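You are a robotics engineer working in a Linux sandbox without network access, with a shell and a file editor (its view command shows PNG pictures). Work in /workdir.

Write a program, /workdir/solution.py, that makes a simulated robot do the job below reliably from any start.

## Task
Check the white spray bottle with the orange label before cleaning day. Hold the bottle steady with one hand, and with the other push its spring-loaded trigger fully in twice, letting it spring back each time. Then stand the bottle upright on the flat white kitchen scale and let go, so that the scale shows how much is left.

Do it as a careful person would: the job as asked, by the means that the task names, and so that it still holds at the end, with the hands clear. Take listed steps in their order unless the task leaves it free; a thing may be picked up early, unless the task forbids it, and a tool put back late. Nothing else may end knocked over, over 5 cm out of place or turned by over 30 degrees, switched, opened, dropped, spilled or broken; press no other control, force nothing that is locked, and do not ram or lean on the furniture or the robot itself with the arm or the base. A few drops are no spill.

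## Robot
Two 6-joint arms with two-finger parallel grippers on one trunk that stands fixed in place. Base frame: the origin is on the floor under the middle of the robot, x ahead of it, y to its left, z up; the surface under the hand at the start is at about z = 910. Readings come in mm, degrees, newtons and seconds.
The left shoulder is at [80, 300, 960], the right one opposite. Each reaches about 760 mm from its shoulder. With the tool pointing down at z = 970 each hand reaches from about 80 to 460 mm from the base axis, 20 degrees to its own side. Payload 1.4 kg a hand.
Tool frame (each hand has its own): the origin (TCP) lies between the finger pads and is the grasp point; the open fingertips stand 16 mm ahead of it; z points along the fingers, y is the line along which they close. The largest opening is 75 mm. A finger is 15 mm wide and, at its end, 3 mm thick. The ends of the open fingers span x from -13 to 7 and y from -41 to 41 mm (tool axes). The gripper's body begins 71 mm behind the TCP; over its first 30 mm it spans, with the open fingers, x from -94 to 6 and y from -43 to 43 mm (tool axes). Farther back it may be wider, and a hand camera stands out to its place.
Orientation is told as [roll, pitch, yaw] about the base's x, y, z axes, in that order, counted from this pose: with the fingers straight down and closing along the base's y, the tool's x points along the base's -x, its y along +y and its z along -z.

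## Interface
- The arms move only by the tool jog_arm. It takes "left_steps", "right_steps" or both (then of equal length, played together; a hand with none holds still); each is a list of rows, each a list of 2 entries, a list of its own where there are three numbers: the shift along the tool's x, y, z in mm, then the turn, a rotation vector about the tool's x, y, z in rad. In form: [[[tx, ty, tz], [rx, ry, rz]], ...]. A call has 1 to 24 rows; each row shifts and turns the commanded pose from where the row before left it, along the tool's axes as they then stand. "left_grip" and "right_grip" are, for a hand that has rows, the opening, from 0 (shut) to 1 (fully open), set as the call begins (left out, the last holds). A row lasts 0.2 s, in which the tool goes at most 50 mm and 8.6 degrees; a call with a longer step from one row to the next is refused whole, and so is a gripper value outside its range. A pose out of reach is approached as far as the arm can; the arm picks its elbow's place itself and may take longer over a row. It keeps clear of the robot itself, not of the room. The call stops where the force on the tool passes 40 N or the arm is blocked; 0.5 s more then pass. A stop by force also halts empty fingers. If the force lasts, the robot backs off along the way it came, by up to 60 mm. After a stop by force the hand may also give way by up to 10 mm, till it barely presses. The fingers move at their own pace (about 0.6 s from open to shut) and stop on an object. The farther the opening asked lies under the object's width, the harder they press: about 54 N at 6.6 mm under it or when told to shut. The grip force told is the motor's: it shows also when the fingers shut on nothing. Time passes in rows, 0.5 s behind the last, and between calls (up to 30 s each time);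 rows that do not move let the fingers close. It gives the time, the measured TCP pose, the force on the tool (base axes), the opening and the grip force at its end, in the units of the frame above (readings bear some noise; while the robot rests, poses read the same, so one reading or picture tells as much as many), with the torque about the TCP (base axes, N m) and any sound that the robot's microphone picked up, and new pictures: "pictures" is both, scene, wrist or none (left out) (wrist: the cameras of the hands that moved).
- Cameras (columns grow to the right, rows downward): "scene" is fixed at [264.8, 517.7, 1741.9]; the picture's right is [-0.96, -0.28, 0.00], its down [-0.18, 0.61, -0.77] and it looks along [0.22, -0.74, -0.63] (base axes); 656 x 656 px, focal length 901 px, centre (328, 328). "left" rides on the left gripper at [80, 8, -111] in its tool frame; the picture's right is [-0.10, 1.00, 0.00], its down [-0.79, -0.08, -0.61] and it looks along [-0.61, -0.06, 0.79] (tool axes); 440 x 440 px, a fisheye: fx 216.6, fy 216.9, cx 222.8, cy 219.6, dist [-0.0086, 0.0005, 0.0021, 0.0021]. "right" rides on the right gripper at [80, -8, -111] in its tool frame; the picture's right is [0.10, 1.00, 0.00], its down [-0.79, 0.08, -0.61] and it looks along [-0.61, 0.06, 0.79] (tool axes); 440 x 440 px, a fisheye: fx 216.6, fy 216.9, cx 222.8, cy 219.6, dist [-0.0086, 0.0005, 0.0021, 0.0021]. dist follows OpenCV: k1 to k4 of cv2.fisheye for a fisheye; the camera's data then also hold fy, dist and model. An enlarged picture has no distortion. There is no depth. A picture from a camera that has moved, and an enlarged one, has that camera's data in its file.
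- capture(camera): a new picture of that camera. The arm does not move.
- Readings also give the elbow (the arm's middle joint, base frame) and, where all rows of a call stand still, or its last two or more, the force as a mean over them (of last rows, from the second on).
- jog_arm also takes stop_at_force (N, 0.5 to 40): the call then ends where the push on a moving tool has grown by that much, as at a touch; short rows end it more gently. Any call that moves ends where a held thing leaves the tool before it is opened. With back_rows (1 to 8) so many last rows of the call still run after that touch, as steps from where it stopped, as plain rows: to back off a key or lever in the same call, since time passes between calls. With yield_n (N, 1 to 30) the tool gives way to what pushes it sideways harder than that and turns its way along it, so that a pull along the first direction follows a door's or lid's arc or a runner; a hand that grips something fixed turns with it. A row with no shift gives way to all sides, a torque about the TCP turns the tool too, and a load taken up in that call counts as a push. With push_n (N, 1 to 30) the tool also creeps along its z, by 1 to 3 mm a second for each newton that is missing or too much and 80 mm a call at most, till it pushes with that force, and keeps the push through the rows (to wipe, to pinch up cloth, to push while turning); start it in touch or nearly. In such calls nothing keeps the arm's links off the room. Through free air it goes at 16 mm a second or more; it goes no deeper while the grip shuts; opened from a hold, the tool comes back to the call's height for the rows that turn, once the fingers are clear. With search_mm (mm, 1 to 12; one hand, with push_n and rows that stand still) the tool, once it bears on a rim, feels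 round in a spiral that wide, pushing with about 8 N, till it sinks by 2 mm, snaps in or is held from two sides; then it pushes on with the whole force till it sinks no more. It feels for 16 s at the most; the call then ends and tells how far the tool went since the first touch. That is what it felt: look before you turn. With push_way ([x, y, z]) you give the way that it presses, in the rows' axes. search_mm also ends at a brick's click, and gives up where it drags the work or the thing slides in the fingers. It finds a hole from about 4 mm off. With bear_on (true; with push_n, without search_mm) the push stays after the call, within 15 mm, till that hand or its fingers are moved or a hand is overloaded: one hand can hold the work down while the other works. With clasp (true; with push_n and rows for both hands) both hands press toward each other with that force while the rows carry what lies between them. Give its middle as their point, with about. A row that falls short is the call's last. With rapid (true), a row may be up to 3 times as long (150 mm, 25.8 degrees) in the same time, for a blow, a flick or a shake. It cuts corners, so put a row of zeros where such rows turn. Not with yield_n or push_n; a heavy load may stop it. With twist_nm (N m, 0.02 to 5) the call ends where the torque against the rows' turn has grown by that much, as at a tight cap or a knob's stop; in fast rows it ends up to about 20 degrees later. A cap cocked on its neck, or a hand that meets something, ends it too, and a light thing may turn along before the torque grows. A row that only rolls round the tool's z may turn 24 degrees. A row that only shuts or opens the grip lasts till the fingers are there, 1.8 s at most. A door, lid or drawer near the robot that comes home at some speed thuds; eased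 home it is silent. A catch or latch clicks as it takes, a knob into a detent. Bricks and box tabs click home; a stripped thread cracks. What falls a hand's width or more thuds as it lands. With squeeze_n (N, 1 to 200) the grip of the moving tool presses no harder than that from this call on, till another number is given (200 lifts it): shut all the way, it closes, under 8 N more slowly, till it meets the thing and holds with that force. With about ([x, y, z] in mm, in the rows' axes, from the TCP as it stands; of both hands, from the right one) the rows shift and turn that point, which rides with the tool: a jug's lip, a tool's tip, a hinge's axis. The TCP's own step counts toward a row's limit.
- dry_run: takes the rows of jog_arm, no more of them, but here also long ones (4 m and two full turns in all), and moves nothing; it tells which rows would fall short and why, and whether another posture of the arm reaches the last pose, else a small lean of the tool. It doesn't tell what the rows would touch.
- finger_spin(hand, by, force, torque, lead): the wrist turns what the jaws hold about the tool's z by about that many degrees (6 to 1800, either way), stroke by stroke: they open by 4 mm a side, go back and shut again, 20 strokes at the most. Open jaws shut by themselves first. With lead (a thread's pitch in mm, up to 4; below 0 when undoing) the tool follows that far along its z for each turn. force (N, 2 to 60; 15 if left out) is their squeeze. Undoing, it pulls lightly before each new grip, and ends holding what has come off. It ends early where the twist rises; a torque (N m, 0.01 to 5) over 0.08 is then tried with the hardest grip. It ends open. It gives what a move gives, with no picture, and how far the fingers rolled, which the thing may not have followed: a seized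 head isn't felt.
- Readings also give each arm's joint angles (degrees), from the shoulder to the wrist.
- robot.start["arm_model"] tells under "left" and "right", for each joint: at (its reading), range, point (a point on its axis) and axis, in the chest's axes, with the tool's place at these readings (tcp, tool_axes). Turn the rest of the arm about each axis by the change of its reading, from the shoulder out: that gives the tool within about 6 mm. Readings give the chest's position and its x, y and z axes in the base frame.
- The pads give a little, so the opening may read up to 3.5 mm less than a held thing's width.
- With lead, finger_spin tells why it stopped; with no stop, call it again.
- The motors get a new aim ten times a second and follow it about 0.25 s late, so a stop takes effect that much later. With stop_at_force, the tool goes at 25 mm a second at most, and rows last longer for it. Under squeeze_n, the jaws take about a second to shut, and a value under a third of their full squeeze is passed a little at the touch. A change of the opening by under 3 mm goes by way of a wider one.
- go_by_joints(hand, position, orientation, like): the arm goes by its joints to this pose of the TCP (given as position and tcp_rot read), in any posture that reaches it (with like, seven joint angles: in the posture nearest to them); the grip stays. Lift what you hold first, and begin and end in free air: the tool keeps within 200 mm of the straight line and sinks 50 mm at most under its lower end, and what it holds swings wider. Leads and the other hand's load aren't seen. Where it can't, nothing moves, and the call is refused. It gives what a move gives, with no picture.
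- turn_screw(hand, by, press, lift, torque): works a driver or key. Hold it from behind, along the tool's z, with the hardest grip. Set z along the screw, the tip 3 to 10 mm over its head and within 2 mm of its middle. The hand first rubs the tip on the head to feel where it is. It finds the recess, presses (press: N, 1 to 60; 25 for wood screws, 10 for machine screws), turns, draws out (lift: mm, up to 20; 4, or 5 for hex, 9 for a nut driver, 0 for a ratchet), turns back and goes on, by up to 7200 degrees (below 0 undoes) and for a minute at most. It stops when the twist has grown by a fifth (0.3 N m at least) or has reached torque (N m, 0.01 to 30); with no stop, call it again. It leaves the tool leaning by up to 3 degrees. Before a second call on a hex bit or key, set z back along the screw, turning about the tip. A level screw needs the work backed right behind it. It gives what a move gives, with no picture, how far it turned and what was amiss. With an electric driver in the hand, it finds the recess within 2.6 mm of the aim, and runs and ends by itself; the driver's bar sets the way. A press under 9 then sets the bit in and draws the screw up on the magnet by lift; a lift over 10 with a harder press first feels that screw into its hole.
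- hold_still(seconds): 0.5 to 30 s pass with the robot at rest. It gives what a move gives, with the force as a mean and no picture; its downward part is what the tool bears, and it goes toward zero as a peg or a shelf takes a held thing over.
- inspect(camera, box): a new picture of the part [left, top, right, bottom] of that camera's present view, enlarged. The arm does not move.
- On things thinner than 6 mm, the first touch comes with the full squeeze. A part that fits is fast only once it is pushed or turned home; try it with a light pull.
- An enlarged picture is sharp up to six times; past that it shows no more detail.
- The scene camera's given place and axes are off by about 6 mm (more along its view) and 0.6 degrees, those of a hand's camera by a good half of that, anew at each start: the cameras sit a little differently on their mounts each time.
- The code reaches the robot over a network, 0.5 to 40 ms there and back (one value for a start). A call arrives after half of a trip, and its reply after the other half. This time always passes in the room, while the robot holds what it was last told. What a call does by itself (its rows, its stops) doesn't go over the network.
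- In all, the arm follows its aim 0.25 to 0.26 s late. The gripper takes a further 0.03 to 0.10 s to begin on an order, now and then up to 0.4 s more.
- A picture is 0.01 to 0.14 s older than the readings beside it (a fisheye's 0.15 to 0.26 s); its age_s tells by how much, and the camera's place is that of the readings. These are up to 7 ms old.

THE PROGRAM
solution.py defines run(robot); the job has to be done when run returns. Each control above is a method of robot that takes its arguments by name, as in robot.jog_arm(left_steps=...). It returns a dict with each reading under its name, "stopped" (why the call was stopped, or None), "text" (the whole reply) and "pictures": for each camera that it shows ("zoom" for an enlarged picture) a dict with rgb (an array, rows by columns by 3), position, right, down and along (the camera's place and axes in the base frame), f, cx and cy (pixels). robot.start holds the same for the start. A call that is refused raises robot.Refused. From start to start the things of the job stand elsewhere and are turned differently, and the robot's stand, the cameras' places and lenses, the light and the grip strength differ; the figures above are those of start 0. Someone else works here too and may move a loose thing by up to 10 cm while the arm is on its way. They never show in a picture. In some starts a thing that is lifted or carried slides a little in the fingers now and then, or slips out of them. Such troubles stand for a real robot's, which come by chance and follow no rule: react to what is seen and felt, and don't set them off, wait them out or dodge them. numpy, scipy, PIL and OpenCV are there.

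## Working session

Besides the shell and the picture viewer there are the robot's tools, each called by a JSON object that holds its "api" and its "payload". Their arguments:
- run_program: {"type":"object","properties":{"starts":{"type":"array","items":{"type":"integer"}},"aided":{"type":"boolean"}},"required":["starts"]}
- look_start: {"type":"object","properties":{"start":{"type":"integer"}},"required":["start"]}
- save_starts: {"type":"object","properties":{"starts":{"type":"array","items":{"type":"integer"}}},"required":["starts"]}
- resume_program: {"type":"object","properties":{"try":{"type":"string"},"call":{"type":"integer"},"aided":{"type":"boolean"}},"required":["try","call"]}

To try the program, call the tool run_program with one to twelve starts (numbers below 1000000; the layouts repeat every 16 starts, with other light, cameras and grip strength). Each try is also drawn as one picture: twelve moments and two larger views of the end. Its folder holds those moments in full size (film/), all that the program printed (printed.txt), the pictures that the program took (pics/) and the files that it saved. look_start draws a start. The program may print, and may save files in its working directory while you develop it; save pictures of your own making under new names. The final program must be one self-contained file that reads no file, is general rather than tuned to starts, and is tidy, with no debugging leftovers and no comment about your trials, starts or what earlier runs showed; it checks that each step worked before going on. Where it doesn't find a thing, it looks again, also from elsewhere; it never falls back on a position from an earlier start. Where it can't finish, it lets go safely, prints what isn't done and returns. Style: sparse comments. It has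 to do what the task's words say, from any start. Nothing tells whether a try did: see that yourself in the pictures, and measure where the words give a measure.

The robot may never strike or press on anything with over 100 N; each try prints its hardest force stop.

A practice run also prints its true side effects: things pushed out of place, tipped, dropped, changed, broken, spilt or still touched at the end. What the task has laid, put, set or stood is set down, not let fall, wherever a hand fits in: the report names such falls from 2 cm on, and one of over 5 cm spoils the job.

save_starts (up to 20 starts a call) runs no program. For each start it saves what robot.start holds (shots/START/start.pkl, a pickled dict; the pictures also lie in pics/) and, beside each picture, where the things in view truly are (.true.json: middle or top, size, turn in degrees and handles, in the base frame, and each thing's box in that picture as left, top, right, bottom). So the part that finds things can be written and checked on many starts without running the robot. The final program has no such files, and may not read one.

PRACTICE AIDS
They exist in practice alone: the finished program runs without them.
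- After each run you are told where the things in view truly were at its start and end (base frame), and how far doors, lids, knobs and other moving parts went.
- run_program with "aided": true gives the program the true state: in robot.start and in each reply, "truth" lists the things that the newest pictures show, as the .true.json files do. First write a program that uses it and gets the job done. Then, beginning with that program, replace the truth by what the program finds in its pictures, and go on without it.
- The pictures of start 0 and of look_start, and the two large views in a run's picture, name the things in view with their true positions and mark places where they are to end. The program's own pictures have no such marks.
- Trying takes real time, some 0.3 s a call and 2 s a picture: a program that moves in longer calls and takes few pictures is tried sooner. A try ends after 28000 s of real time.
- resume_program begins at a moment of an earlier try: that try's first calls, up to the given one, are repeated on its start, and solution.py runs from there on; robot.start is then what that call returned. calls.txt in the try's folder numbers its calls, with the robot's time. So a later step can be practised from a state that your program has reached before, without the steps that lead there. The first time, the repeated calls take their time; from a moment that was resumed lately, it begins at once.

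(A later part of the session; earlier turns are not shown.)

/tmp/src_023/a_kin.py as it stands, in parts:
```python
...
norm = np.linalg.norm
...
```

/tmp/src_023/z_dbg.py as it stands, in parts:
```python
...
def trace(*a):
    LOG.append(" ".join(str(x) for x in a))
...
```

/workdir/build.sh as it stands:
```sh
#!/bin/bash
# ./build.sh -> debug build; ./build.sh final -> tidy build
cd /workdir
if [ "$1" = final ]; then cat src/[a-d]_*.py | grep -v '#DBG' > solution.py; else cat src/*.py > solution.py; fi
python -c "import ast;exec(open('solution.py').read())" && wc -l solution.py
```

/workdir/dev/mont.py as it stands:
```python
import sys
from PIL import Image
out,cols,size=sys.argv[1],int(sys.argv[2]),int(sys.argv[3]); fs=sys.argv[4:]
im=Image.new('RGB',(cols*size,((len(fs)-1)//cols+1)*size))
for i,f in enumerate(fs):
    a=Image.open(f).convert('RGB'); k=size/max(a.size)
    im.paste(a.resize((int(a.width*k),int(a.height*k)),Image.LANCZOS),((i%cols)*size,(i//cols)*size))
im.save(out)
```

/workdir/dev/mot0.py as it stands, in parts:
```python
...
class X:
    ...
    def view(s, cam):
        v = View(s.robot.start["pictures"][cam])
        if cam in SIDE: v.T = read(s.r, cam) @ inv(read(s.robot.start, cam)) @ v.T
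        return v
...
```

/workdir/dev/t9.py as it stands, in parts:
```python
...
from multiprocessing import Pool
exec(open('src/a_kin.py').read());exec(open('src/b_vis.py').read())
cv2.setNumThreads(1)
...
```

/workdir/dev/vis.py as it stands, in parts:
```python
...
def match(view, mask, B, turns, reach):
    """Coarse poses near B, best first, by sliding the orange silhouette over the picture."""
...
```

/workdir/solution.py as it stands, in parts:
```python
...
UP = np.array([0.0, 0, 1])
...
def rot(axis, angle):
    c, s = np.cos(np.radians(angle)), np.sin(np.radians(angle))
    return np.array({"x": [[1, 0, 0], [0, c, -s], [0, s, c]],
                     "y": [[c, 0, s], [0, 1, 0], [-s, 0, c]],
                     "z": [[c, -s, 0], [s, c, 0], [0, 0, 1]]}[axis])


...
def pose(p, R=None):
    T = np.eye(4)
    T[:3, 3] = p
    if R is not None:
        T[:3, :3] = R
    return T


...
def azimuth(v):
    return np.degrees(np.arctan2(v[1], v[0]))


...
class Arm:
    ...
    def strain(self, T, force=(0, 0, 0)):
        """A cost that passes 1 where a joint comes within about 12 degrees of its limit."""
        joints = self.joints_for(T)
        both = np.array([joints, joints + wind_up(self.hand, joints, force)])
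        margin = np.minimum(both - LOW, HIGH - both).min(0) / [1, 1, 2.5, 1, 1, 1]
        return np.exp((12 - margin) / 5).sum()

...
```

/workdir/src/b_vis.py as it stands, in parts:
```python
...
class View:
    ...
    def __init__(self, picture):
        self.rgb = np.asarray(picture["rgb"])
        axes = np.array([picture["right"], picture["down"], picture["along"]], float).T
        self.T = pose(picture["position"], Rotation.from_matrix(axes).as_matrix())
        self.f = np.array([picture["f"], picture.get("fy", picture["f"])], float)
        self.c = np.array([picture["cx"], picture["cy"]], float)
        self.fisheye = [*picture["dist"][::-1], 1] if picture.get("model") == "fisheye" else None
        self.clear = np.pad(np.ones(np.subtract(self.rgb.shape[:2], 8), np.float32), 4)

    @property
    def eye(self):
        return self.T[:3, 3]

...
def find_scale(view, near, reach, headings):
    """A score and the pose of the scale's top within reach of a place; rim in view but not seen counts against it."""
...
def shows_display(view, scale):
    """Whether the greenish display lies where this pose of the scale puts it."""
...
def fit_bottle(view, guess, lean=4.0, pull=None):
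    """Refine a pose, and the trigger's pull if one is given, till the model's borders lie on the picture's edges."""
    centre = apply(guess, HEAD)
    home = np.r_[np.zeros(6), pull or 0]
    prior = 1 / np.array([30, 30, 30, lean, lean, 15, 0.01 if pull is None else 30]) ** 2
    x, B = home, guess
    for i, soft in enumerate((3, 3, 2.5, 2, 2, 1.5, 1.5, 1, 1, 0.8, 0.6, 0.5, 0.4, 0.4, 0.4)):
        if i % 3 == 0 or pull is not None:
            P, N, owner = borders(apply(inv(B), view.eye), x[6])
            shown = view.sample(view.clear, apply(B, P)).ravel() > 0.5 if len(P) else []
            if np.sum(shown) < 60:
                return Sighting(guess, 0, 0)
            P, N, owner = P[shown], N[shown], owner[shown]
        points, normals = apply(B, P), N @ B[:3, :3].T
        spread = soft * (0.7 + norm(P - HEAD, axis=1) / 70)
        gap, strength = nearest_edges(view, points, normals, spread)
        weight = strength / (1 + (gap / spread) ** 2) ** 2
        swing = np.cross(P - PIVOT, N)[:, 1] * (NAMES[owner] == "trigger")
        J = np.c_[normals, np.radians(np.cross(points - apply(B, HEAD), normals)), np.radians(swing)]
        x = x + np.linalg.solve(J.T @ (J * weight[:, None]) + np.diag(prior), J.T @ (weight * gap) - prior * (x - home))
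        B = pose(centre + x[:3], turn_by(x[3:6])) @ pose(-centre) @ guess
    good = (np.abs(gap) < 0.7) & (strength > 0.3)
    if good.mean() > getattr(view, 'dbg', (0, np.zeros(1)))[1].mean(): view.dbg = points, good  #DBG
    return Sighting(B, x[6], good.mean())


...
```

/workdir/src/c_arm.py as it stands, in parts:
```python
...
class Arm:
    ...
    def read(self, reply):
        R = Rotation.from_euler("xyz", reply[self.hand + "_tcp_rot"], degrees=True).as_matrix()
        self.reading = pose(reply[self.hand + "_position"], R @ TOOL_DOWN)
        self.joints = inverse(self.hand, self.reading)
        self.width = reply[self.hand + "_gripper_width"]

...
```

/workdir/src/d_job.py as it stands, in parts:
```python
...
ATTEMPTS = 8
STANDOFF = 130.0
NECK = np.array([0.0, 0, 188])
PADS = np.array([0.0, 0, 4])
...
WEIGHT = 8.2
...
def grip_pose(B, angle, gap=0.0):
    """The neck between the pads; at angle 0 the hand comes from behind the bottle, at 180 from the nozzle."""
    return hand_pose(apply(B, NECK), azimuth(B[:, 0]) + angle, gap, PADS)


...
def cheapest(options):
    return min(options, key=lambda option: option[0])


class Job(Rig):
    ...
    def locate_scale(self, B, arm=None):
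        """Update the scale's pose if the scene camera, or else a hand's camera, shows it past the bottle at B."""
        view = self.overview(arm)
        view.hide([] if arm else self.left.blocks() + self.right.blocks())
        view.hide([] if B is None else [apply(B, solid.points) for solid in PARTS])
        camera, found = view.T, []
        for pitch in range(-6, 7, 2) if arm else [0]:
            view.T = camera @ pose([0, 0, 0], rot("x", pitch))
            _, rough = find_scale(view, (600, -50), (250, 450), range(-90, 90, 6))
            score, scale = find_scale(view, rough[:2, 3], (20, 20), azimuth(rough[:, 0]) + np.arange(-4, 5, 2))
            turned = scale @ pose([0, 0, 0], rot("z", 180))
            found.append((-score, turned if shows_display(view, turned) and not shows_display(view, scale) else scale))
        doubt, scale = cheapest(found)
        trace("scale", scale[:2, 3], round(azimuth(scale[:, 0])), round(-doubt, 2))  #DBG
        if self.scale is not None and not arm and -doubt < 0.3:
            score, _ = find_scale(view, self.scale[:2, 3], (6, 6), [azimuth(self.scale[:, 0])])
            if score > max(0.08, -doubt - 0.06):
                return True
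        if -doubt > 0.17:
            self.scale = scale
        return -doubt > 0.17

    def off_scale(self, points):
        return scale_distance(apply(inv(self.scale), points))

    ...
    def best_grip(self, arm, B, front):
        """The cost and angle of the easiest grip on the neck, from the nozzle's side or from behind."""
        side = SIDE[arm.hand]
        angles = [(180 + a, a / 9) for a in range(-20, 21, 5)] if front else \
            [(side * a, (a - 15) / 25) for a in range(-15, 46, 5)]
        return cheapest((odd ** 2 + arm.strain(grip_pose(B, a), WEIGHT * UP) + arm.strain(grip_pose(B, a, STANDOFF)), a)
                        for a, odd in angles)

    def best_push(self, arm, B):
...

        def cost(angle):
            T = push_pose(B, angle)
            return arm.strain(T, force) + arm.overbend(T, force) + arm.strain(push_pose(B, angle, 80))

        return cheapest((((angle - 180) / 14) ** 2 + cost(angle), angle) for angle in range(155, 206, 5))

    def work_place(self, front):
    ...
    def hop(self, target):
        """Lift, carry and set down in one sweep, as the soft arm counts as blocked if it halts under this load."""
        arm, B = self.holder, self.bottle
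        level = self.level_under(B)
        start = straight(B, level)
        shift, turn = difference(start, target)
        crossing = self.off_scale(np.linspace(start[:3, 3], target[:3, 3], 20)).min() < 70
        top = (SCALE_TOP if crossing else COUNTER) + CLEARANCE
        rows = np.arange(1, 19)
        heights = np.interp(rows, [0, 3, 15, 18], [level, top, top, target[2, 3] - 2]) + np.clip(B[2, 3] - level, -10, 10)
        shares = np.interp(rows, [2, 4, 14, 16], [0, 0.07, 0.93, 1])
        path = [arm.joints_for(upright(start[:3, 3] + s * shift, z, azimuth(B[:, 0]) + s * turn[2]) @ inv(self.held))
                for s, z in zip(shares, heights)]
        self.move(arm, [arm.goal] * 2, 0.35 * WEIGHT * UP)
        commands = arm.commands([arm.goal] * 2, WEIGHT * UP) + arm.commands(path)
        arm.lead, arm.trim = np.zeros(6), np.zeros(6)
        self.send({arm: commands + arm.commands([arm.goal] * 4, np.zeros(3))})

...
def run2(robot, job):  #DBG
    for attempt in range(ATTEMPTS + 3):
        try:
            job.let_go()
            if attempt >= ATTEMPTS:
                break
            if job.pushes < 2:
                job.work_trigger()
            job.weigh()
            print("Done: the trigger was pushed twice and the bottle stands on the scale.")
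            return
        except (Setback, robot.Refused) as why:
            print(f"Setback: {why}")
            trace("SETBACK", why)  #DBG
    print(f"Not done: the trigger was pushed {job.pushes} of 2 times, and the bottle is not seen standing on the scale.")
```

{"api": "run_program", "payload": {"starts": [50,52,57,63], "aided": true}}

```text
start 50: the program ran to its end; ended at 127 s after 101 calls; force stops 0; side effects: none; picture: runs/027_start50/film.png
truly, at the start (base frame, mm): spray bottle middle [590.0, 69.0, 1045.0], turned 90.0 degrees; spray bottle trigger middle [590.0, 33.0, 1135.0], turned to -0.0 degrees (shut 0.0, open 20.0); kitchen scale pan top [555.0, -150.0, 928.0], turned -90.0 degrees; kitchen scale tare button middle [451.0, -205.0, 929.0], slid to -0.0 (shut 0.0, open 2.0); kitchen scale middle [537.0, -150.0, 919.0], turned -90.0 degrees; laundry detergent middle [810.0, -330.0, 1051.0], turned -98.0 degrees; washing machine program dial middle [384.0, -137.0, 776.0], turned to 0.0 degrees (shut 0.0, open 315.0); lid middle [810.0, -330.0, 1176.0], turned -98.0 degrees; washing machine soap drawer middle [475.0, 44.0, 770.0], slid to 0.0 (shut 0.0, open 200.0); measuring jug middle [777.0, 20.0, 982.0], turned -120.0 degrees
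truly, at the end (base frame, mm): spray bottle middle [553.0, -149.0, 1063.0], turned 52.0 degrees; spray bottle trigger middle [530.0, -178.0, 1153.0], turned to -0.0 degrees (shut 0.0, open 20.0); kitchen scale pan top [555.0, -150.0, 928.0], turned -90.0 degrees; kitchen scale tare button middle [451.0, -205.0, 929.0], slid to -0.0 (shut 0.0, open 2.0); washing machine power button middle [392.0, -292.0, 760.0], slid to -0.0 (shut 0.0, open 2.0); kitchen scale middle [537.0, -150.0, 919.0], turned -90.0 degrees; washing machine start button middle [392.0, -397.0, 760.0], slid to -0.0 (shut 0.0, open 2.0); washing machine program dial middle [384.0, -137.0, 776.0], turned to 0.0 degrees (shut 0.0, open 315.0); washing machine soap drawer middle [475.0, 44.0, 770.0], slid to 0.0 (shut 0.0, open 200.0); laundry detergent middle [810.0, -330.0, 1051.0], turned -98.0 degrees
truly, parts that move: spray bottle trigger turns from 0 (shut) to 20 (open) degrees: -0 at the start, -0 to 20 on the way, -0 at the end; kitchen scale tare button slides from 0 (shut) to 2 (open) mm: -0 at the start, -0 to -0 on the way, -0 at the end; washing machine program dial turns from 0 (shut) to 315 (open) degrees: 0 at the start, 0 to 0 on the way, 0 at the end; washing machine soap drawer slides from 0 (shut) to 200 (open) mm: 0 at the start, 0 to 0 on the way, 0 at the end; washer mains rocker turns from -7 (shut) to 7 (open) degrees: 7 at the start, 7 to 7 on the way, 7 at the end; washer inlet tap turns from 0 (shut) to 90 (open) degrees: 90 at the start, 90 to 90 on the way, 90 at the end; washing machine power button slides from 0 (shut) to 2 (open) mm: -0 at the start, -0 to -0 on the way, -0 at the end; washing machine start button slides from 0 (shut) to 2 (open) mm: -0 at the start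, -0 to -0 on the way, -0 at the end
survey [592.2  73.5 910. ] -89 [ 540. -148.  928.] 0 | T [590.0, 69.0, 1045.0] phi -90 tilt 0 foot 910 pull -0.0 sc [537.0, -150.0]
survey [565.   60.9 910. ] -99 [ 558. -158.  928.] 0 | T [544.0, 66.0, 1045.0] phi -100 tilt 0 foot 910 pull -0.0 sc [537.0, -150.0]
survey [ 577.4 -160.2  928. ] -127 [ 558. -158.  928.] 0 | T [553.0, -149.0, 1063.0] phi -128 tilt 0 foot 928 pull -0.0 sc [537.0, -150.0]
Done: the trigger was pushed twice and the bottle stands on the scale.

start 52: the program ran to its end; ended at 135 s after 110 calls; force stops 0; side effects: none; picture: runs/027_start52/film.png
truly, at the start (base frame, mm): spray bottle middle [583.0, 139.0, 1045.0], turned -1.0 degrees; spray bottle trigger middle [546.0, 140.0, 1135.0], turned to -0.0 degrees (shut 0.0, open 20.0); kitchen scale pan top [578.0, -155.0, 928.0], turned -90.0 degrees; washing machine power button middle [442.0, -342.0, 760.0], slid to -0.0 (shut 0.0, open 2.0); kitchen scale tare button middle [474.0, -210.0, 929.0], slid to -0.0 (shut 0.0, open 2.0); washing machine program dial middle [434.0, -187.0, 776.0], turned to 0.0 degrees (shut 0.0, open 315.0); washing machine start button middle [442.0, -447.0, 760.0], slid to -0.0 (shut 0.0, open 2.0); kitchen scale middle [560.0, -155.0, 919.0], turned -90.0 degrees; washing machine soap drawer middle [525.0, -6.0, 770.0], slid to 0.0 (shut 0.0, open 200.0)
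truly, at the end (base frame, mm): spray bottle middle [575.0, -150.0, 1063.0], turned -101.0 degrees; spray bottle trigger middle [582.0, -114.0, 1153.0], turned to -0.0 degrees (shut 0.0, open 20.0); kitchen scale pan top [578.0, -155.0, 928.0], turned -90.0 degrees; kitchen scale tare button middle [474.0, -210.0, 929.0], slid to -0.0 (shut 0.0, open 2.0); kitchen scale middle [560.0, -155.0, 919.0], turned -90.0 degrees; washing machine power button middle [442.0, -342.0, 760.0], slid to -0.0 (shut 0.0, open 2.0); washing machine program dial middle [434.0, -187.0, 776.0], turned to 0.0 degrees (shut 0.0, open 315.0); washing machine start button middle [442.0, -447.0, 760.0], slid to -0.0 (shut 0.0, open 2.0); washing machine soap drawer middle [525.0, -6.0, 770.0], slid to 0.0 (shut 0.0, open 200.0)
truly, parts that move: spray bottle trigger turns from 0 (shut) to 20 (open) degrees: -0 at the start, -0 to 20 on the way, -0 at the end; washing machine power button slides from 0 (shut) to 2 (open) mm: -0 at the start, -0 to -0 on the way, -0 at the end; kitchen scale tare button slides from 0 (shut) to 2 (open) mm: -0 at the start, -0 to -0 on the way, -0 at the end; washing machine program dial turns from 0 (shut) to 315 (open) degrees: 0 at the start, 0 to 0 on the way, 0 at the end; washing machine start button slides from 0 (shut) to 2 (open) mm: -0 at the start, -0 to -0 on the way, -0 at the end; washing machine soap drawer slides from 0 (shut) to 200 (open) mm: 0 at the start, 0 to 0 on the way, 0 at the end; washer mains rocker turns from -7 (shut) to 7 (open) degrees: 7 at the start, 7 to 7 on the way, 7 at the end; washer inlet tap turns from 0 (shut) to 90 (open) degrees: 90 at the start, 90 to 90 on the way, 90 at the end
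survey [594.5 138.5 910. ] 178 [ 568. -156.  928.] 0 | T [583.0, 139.0, 1045.0] phi 179 tilt 0 foot 910 pull -0.0 sc [560.0, -155.0]
survey [557.   26.7 910. ] 102 [ 570. -150.  928.] 0 | T [548.0, 27.0, 1045.0] phi 102 tilt 0 foot 910 pull -0.0 sc [560.0, -155.0]
survey [ 582.3 -148.4  928. ] 79 [ 570. -150.  928.] 0 | T [575.0, -150.0, 1063.0] phi 79 tilt 0 foot 928 pull -0.0 sc [560.0, -155.0]
Done: the trigger was pushed twice and the bottle stands on the scale.

start 57: the program ran to its end; ended at 131 s after 104 calls; force stops 0; side effects: none; picture: runs/027_start57/film.png
truly, at the start (base frame, mm): spray bottle middle [510.0, -50.0, 1045.0], turned -153.0 degrees; spray bottle trigger middle [543.0, -33.0, 1135.0], turned to -0.0 degrees (shut 0.0, open 20.0); kitchen scale pan top [528.0, -291.0, 928.0], turned -90.0 degrees; kitchen scale tare button middle [424.0, -346.0, 929.0], slid to -0.0 (shut 0.0, open 2.0); kitchen scale middle [510.0, -291.0, 919.0], turned -90.0 degrees; washing machine program dial middle [384.0, -237.0, 776.0], turned to 0.0 degrees (shut 0.0, open 315.0)
truly, at the end (base frame, mm): spray bottle middle [528.0, -291.0, 1063.0], turned -127.0 degrees; spray bottle trigger middle [551.0, -262.0, 1153.0], turned to -0.0 degrees (shut 0.0, open 20.0); kitchen scale pan top [528.0, -291.0, 928.0], turned -90.0 degrees; kitchen scale tare button middle [424.0, -346.0, 929.0], slid to -0.0 (shut 0.0, open 2.0); kitchen scale middle [510.0, -291.0, 919.0], turned -90.0 degrees; washing machine soap drawer middle [475.0, -56.0, 770.0], slid to 0.0 (shut 0.0, open 200.0); measuring jug middle [750.0, -121.0, 982.0], turned -120.0 degrees; laundry detergent middle [810.0, -430.0, 1051.0], turned -98.0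 degrees
truly, parts that move: spray bottle trigger turns from 0 (shut) to 20 (open) degrees: -0 at the start, -0 to 20 on the way, -0 at the end; kitchen scale tare button slides from 0 (shut) to 2 (open) mm: -0 at the start, -0 to -0 on the way, -0 at the end; washing machine program dial turns from 0 (shut) to 315 (open) degrees: 0 at the start, 0 to 0 on the way, 0 at the end; washing machine soap drawer slides from 0 (shut) to 200 (open) mm: 0 at the start, 0 to 0 on the way, 0 at the end; washer inlet tap turns from 0 (shut) to 90 (open) degrees: 90 at the start, 90 to 90 on the way, 90 at the end; washer mains rocker turns from -7 (shut) to 7 (open) degrees: 7 at the start, 7 to 7 on the way, 7 at the end
survey [506.2 -44.7 910. ] 29 [522. 124. 928.] -84 | T [510.0, -50.0, 1045.0] phi 27 tilt 0 foot 910 pull -0.0 sc [510.0, -291.0]
survey [ 511.2 -291.8  928. ] 52 [ 492. -292.  928.] 0 | T [528.0, -291.0, 1063.0] phi 53 tilt 0 foot 928 pull -0.0 sc [510.0, -291.0]
Done: the trigger was pushed twice and the bottle stands on the scale.

start 63: the program ran to its end; ended at 110 s after 92 calls; force stops 0; side effects: none; picture: runs/027_start63/film.png
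truly, at the start (base frame, mm): spray bottle middle [690.0, 41.0, 1045.0], turned -94.0 degrees; spray bottle trigger middle [693.0, 78.0, 1135.0], turned to -0.0 degrees (shut 0.0, open 20.0); kitchen scale pan top [617.0, -150.0, 928.0], turned -90.0 degrees; washing machine power button middle [442.0, -292.0, 760.0], slid to -0.0 (shut 0.0, open 2.0); washing machine start button middle [442.0, -397.0, 760.0], slid to -0.0 (shut 0.0, open 2.0); kitchen scale tare button middle [513.0, -205.0, 929.0], slid to -0.0 (shut 0.0, open 2.0); washing machine program dial middle [434.0, -137.0, 776.0], turned to 0.0 degrees (shut 0.0, open 315.0); kitchen scale middle [599.0, -150.0, 919.0], turned -90.0 degrees; washing machine soap drawer middle [525.0, 44.0, 770.0], slid to 0.0 (shut 0.0, open 200.0)
truly, at the end (base frame, mm): spray bottle middle [619.0, -145.0, 1063.0], turned -92.0 degrees; spray bottle trigger middle [620.0, -108.0, 1153.0], turned to -0.0 degrees (shut 0.0, open 20.0); kitchen scale pan top [617.0, -150.0, 928.0], turned -90.0 degrees; kitchen scale tare button middle [513.0, -205.0, 929.0], slid to -0.0 (shut 0.0, open 2.0); washing machine power button middle [442.0, -292.0, 760.0], slid to -0.0 (shut 0.0, open 2.0); washing machine start button middle [442.0, -397.0, 760.0], slid to -0.0 (shut 0.0, open 2.0); kitchen scale middle [599.0, -150.0, 919.0], turned -90.0 degrees; washing machine program dial middle [434.0, -137.0, 776.0], turned to 0.0 degrees (shut 0.0, open 315.0); washing machine soap drawer middle [525.0, 44.0, 770.0], slid to 0.0 (shut 0.0, open 200.0)
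truly, parts that move: spray bottle trigger turns from 0 (shut) to 20 (open) degrees: -0 at the start, -0 to 20 on the way, -0 at the end; washing machine power button slides from 0 (shut) to 2 (open) mm: -0 at the start, -0 to -0 on the way, -0 at the end; washing machine start button slides from 0 (shut) to 2 (open) mm: -0 at the start, -0 to -0 on the way, -0 at the end; kitchen scale tare button slides from 0 (shut) to 2 (open) mm: -0 at the start, -0 to -0 on the way, -0 at the end; washing machine program dial turns from 0 (shut) to 315 (open) degrees: 0 at the start, 0 to 0 on the way, 0 at the end; washing machine soap drawer slides from 0 (shut) to 200 (open) mm: 0 at the start, 0 to 0 on the way, 0 at the end; washer inlet tap turns from 0 (shut) to 90 (open) degrees: 90 at the start, 90 to 90 on the way, 90 at the end; washer mains rocker turns from -7 (shut) to 7 (open) degrees: 7 at the start, 7 to 7 on the way, 7 at the end
survey [671.6  61.1 910. ] 89 [ 582. -138.  928.] 4 | T [690.0, 41.0, 1045.0] phi 86 tilt 0 foot 910 pull -0.0 sc [599.0, -150.0]
survey [ 625.3 -135.9  928. ] 89 [ 606. -136.  928.] 0 | T [619.0, -145.0, 1063.0] phi 88 tilt 0 foot 928 pull -0.0 sc [599.0, -150.0]
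Done: the trigger was pushed twice and the bottle stands on the scale.
```

```bash
cd /workdir; python - <<'E'
import glob,re,numpy as np
first=[];ok=[];bad=[];last=[]
for d in sorted(glob.glob('runs/019*/trace.txt')+glob.glob('runs/02[0-7]*/trace.txt')):
    L=open(d).read().splitlines(); t=None;k=0;S=[]
    for l in L:
        m=re.search(r'sc \[([-\d.]+), ([-\d.]+)\]',l)
        if m: t=np.array([float(m[1]),float(m[2])])
        m=re.match(r'scale \[ *([-\d.]+) +([-\d.]+)\] (\S+) (\S+)',l)
        if m:
            p=np.array([float(m[1]),float(m[2])]); S.append((p,int(m[3]),float(m[4])))
    if '027' in d: print(d[5:-10],[(tuple(p.astype(int).tolist()),h,s) for p,h,s in S]); continue
    first.append(S[0][2]); last.append(S[-1][2])
    for p,h,s in S[1:]:
        if np.linalg.norm(p-S[0][0])<10 and abs(h)<5: ok.append(s)
        else: bad.append((s,d[5:-10],tuple((p-S[0][0]).astype(int).tolist()),h))
print('first',sorted(first)); print('last',sorted(last)); print('ok',sorted(ok)[:40]); print('bad',sorted(bad)[::-1][:14])
E
cat dev/t7.py; ls runs/027_start57/pics | head -20
```

```text
import sys,pickle,glob,time,json
exec(open('solution.py').read())
np.set_printoptions(precision=0, suppress=True, linewidth=170)
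class Fake:
    def capture(self,camera): return self.start
out=[]
for d in sorted(glob.glob('shots/*'),key=lambda d:int(d[6:])):
    r=Fake();r.start=pickle.load(open(d+'/start.pkl','rb'));T={t['name']:t for t in json.load(open(d+'/pics/000_scene.true.json'))['things']}
    job=Job(r);v=job.overview();B=on_support(v,spot_bottles(v)[0],910)
    ok=job.locate_scale(B)
    out.append(f"{d[6:]}:{LOG[-1].split()[-1]}{job.scale[:2,3]-T['kitchen scale']['centre'][:2]-B[:2,3]+T['spray bottle']['centre'][:2] if ok else LOG[-1]}{round(azimuth(job.scale[:,0])) if ok else ''}")
print(' | '.join(out))
000_left.json
000_left.png
000_right.json
000_right.png
000_scene.json
000_scene.png
004_scene.json
004_scene.png
005_scene.json
005_scene.png
007_scene.json
007_scene.png
008_scene.json
008_scene.png
009_right.json
009_right.png
010_zoom.json
010_zoom.png
011_zoom.json
011_zoom.pngTraceback (most recent call last):
  File "<stdin>", line 12, in <module>
IndexError: list index out of range
```

```bash
cd /workdir; cat > dev/sc.py <<'E'
import glob,re,numpy as np
first=[];ok=[];bad=[];last=[]
for d in sorted(glob.glob('runs/02[2-9]*/trace.txt')+glob.glob('runs/03*/trace.txt')):
    L=open(d).read().splitlines(); S=[]
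    for l in L:
        m=re.match(r'scale \[ *([-\d.]+) +([-\d.]+)\] (\S+) (\S+)',l)
        if m:
            p=np.array([float(m[1]),float(m[2])]); S.append((p,int(m[3]),float(m[4])))
    if not S: continue
    if '027' in d: print(d[5:-10],[(tuple(p.astype(int).tolist()),h,s) for p,h,s in S]); continue
    first.append(S[0][2]); last.append(S[-1][2])
    for p,h,s in S[1:]:
        if np.linalg.norm(p-S[0][0])<10 and abs(h)<5: ok.append(s)
        else: bad.append((s,d[5:-10],tuple((p-S[0][0]).astype(int).tolist()),h))
print('first',sorted(first)); print('last',sorted(last)); print('ok',sorted(ok)[:40]); print('bad',sorted(bad)[::-1][:14])
E
python dev/sc.py; python dev/mont.py /tmp/o.png 3 500 runs/027_start57/pics/009_right.png $(ls runs/023_start41/pics/*_scene.png | sed -n '3p;5p')
```

```text
027_start50 [((330, 186), 18, -0.0), ((330, 186), 18, -0.0), ((540, -148), 0, 0.36), ((558, -158), 0, 0.47), ((558, -158), 0, 0.39), ((558, -158), 0, 0.41), ((556, -156), 0, 0.16), ((558, -158), 0, 0.36), ((558, -158), 0, 0.36)]
027_start52 [((332, 180), 20, 0.0), ((334, 180), 14, 0.0), ((568, -156), 0, 0.32), ((570, -150), 0, 0.28), ((570, -150), 0, 0.33), ((570, -150), 0, 0.36), ((570, -150), 0, 0.22), ((570, -150), 0, 0.23), ((570, -150), 0, 0.38), ((570, -150), 0, 0.38)]
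027_start57 [((330, 306), 62, 0.0), ((330, 244), -94, 0.0), ((522, 124), -84, 0.22), ((492, -290), 0, 0.23), ((470, -318), -90, 0.12), ((470, -318), -90, 0.11), ((492, -292), 0, 0.34), ((492, -292), 0, 0.31), ((492, -292), 0, 0.28)]
027_start63 [((348, -520), -84, -0.0), ((330, 176), 26, -0.02), ((582, -138), 4, 0.43), ((606, -136), 0, 0.21), ((606, -138), 0, 0.27), ((606, -136), 0, 0.27), ((606, -136), 0, 0.4), ((606, -136), 0, 0.4)]
first [0.19, 0.27, 0.29, 0.29, 0.3, 0.35, 0.37, 0.37, 0.37, 0.37, 0.4, 0.41, 0.42, 0.42, 0.42, 0.44, 0.46, 0.47, 0.5, 0.5, 0.5, 0.5, 0.51]
last [0.23, 0.28, 0.29, 0.32, 0.33, 0.35, 0.35, 0.35, 0.36, 0.36, 0.36, 0.37, 0.37, 0.37, 0.37, 0.37, 0.37, 0.37, 0.38, 0.38, 0.39, 0.42, 0.42]
ok [0.06, 0.09, 0.11, 0.11, 0.16, 0.16, 0.16, 0.17, 0.17, 0.17, 0.17, 0.18, 0.18, 0.19, 0.19, 0.19, 0.2, 0.2, 0.2, 0.21, 0.21, 0.21, 0.21, 0.22, 0.23, 0.23, 0.23, 0.23, 0.24, 0.24, 0.24, 0.25, 0.26, 0.26, 0.27, 0.28, 0.28, 0.29, 0.29, 0.3]
bad [(0.16, '023_start41', (64, 684), 0), (0.16, '023_start41', (64, 684), 0), (0.14, '022_start26', (-12, 522), -90), (0.13, '023_start42', (-26, -24), -90), (0.12, '026_start48', (-26, -24), -90), (0.12, '023_start42', (-26, -24), -90), (0.1, '023_start42', (-20, 24), -90), (0.08, '026_start58', (-14, 532), -90), (0.07, '023_start37', (-106, 162), -90), (0.07, '023_start35', (-84, 2), 0), (0.06, '026_start49', (-26, -26), -90), (0.06, '023_start43', (-78, 0), -2), (0.05, '022_start28', (26, 22), -90), (0.04, '026_start45', (20, 622), 0)]
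```

View /tmp/o.png

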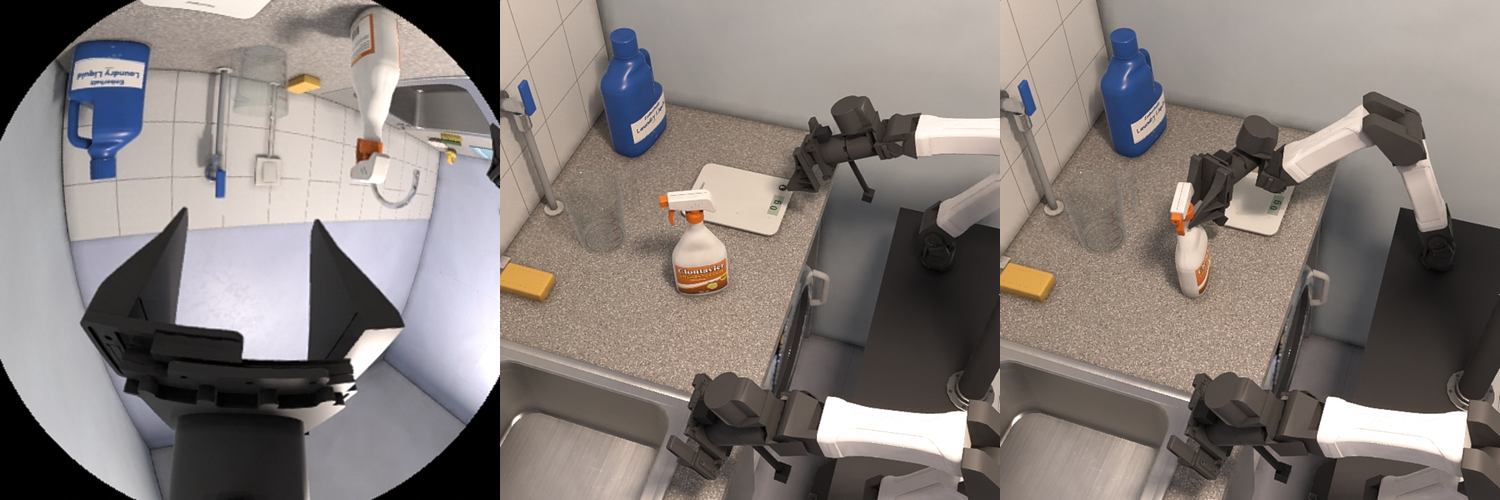

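```bash
cd /workdir; python - <<'E'
p='src/d_job.py'; s=open(p).read()
def rep(a,b):
    global s
    assert s.count(a)==1,(s.count(a),a); s=s.replace(a,b)
a=s.index("        camera, found = view.T, []"); b=s.index("    def off_scale")
s=s[:a]+'''        camera, found = view.T, []
        for pitch in range(-6, 7, 2) if arm else [0]:
            view.T = camera @ pose([0, 0, 0], rot("x", pitch))
            _, rough = find_scale(view, *RIGHT_HAND_RANGE, range(-90, 90, 6))
            score, scale = find_scale(view, rough[:2, 3], (20, 20), azimuth(rough[:, 0]) + np.arange(-4, 5, 2))
            turned = scale @ pose([0, 0, 0], rot("z", 180))
            found.append((score, turned if shows_display(view, turned) and not shows_display(view, scale) else scale))
        score, scale = max(found, key=lambda f: f[0])
        trace("scale", scale[:2, 3], round(azimuth(scale[:, 0])), round(score, 2))  #DBG
        if self.scale is not None and not arm and score < 0.3:
            unmoved, _ = find_scale(view, self.scale[:2, 3], (6, 6), [azimuth(self.scale[:, 0])])
            if unmoved > max(0.08, score - 0.06):
                return True
        sure = score > (0.25 if arm else 0.17)
        if sure:
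            self.scale = scale
        return sure

'''+s[b:]
rep('''STANDOFF = 130.0
''','''RIGHT_HAND_RANGE = (600, -180), (250, 320)  # its middle and half its size on the counter
STANDOFF = 130.0
''')
rep('''        return cheapest((odd ** 2 + arm.strain(grip_pose(B, a), WEIGHT * UP) + arm.strain(grip_pose(B, a, STANDOFF)), a)
                        for a, odd in angles)
''','''
        def cost(angle):
            return arm.strain(grip_pose(B, angle), WEIGHT * UP) + arm.strain(grip_pose(B, angle, STANDOFF))

        return cheapest((odd ** 2 + cost(angle), angle) for angle, odd in angles)
''')
rep('''        heights = np.interp(rows, [0, 3, 15, 18], [level, top, top, target[2, 3] - 2]) + np.clip(B[2, 3] - level, -10, 10)
''','''        misread = np.clip(B[2, 3] - level, -10, 10)
        heights = np.interp(rows, [0, 3, 15, 18], [level, top, top, target[2, 3] - 2]) + misread
''')
rep('''    print(f"Not done: the trigger was pushed {job.pushes} of 2 times, and the bottle is not seen standing on the scale.")''',
'''    print(f"Not done: the trigger was pushed {job.pushes} of 2 times; the bottle is not seen standing on the scale.")''')
open(p,'w').write(s)
p='src/b_vis.py'; s=open(p).read()
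rep('''np.float32), 4)

''','''np.float32), 4)
        if self.fisheye is not None:
            self.clear *= norm(np.dstack(np.indices(self.clear.shape)[::-1]) - self.c, axis=2) < 1.07 * self.f[0]

''')
rep('''        x = x + np.linalg.solve(J.T @ (J * weight[:, None]) + np.diag(prior), J.T @ (weight * gap) - prior * (x - home))
''','''        weighted = J.T * weight
        x = x + np.linalg.solve(weighted @ J + np.diag(prior), weighted @ gap - prior * (x - home))
''')
open(p,'w').write(s)
E
./build.sh; python dev/t7.py; ./build.sh final; awk 'length>120{print FILENAME": "FNR": "length}' solution.py; grep -n -i "dbg\|trace\|truth" solution.py; python -m pyflakes solution.py 2>&1 | head; python - <<'E'
import ast,re
src=open('/workdir/solution.py').read()
names=set()
for n in ast.walk(ast.parse(src)):
    if isinstance(n,(ast.FunctionDef,ast.ClassDef)): names.add(n.name)
    if isinstance(n,ast.Name) and isinstance(n.ctx,ast.Store): names.add(n.id)
    if isinstance(n,ast.Attribute) and isinstance(n.ctx,ast.Store): names.add(n.attr)
print([n for n in names if len(re.findall(r'\b'+n+r'\b',src))<2])
E
tail -22 solution.py
```

```text
1208 solution.py
0:0.5[-6.  2.]0 | 1:0.37[ 1. -2.]0 | 2:0.46[-1. -1.]0 | 3:0.43[-0.  2.]0 | 4:0.5[-5. -1.]0 | 5:0.47[-3.  3.]0 | 6:0.43[-0.  7.]0 | 7:0.4[-2.  1.]0 | 8:0.43[ 3. -1.]0 | 9:0.37[-3.  3.]0 | 10:0.26[-6. -1.]-2 | 11:0.5[-3. -1.]0 | 12:0.31[ 2. -4.]0 | 13:0.41[0. 1.]0 | 14:0.29[-3.  4.]0 | 15:0.46[-1.  4.]0 | 16:0.47[-5.  1.]0 | 17:0.44[1. 2.]0 | 18:0.22[-2. -1.]0 | 19:0.43[-5. -1.]0 | 20:0.49[-7.  2.]0 | 21:0.48[-6.  2.]0 | 22:0.3[4. 7.]0 | 23:0.21[5. 9.]0 | 24:0.5[ 2. -4.]0 | 25:0.22[ 1. 10.]0 | 26:0.35[1. 4.]0 | 27:0.3[-1.  3.]0 | 28:0.38[ 3. -1.]0 | 29:0.33[6. 6.]2 | 30:0.18[-1.  5.]0 | 31:0.5[-3.  6.]0 | 40:0.32[-1. -1.]0 | 46:0.32[-2.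  7.]0 | 56:0.44[ 1. -6.]0 | 62:0.3[-2. -1.]0
1145 solution.py
python3.13: No module named pyflakes
['run']
            self.reach(arm, B, cheapest(self.best_grip(arm, B, front) for front in (False, True))[1])
        self.stand_at(self.on_pan)
        self.release()
        if not self.stands_on_pan(self.survey()):
            raise Setback("the bottle does not stand in the middle of the scale")


def run(robot):
    job = Job(robot)
    for attempt in range(ATTEMPTS + 3):
        try:
            job.let_go()
            if attempt >= ATTEMPTS:
                break
            if job.pushes < 2:
                job.work_trigger()
            job.weigh()
            print("Done: the trigger was pushed twice and the bottle stands on the scale.")
            return
        except (Setback, robot.Refused) as why:
            print(f"Setback: {why}")
    print(f"Not done: the trigger was pushed {job.pushes} of 2 times; the bottle is not seen standing on the scale.")
```

```bash
cd /workdir; sed -i 's/    for attempt in range(ATTEMPTS + 3):/    for attempt in range(ATTEMPTS + 3):  # the extra rounds only let go/' src/d_job.py; ./build.sh final; cp -r src /tmp/src_028
```

```text
1145 solution.py
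```

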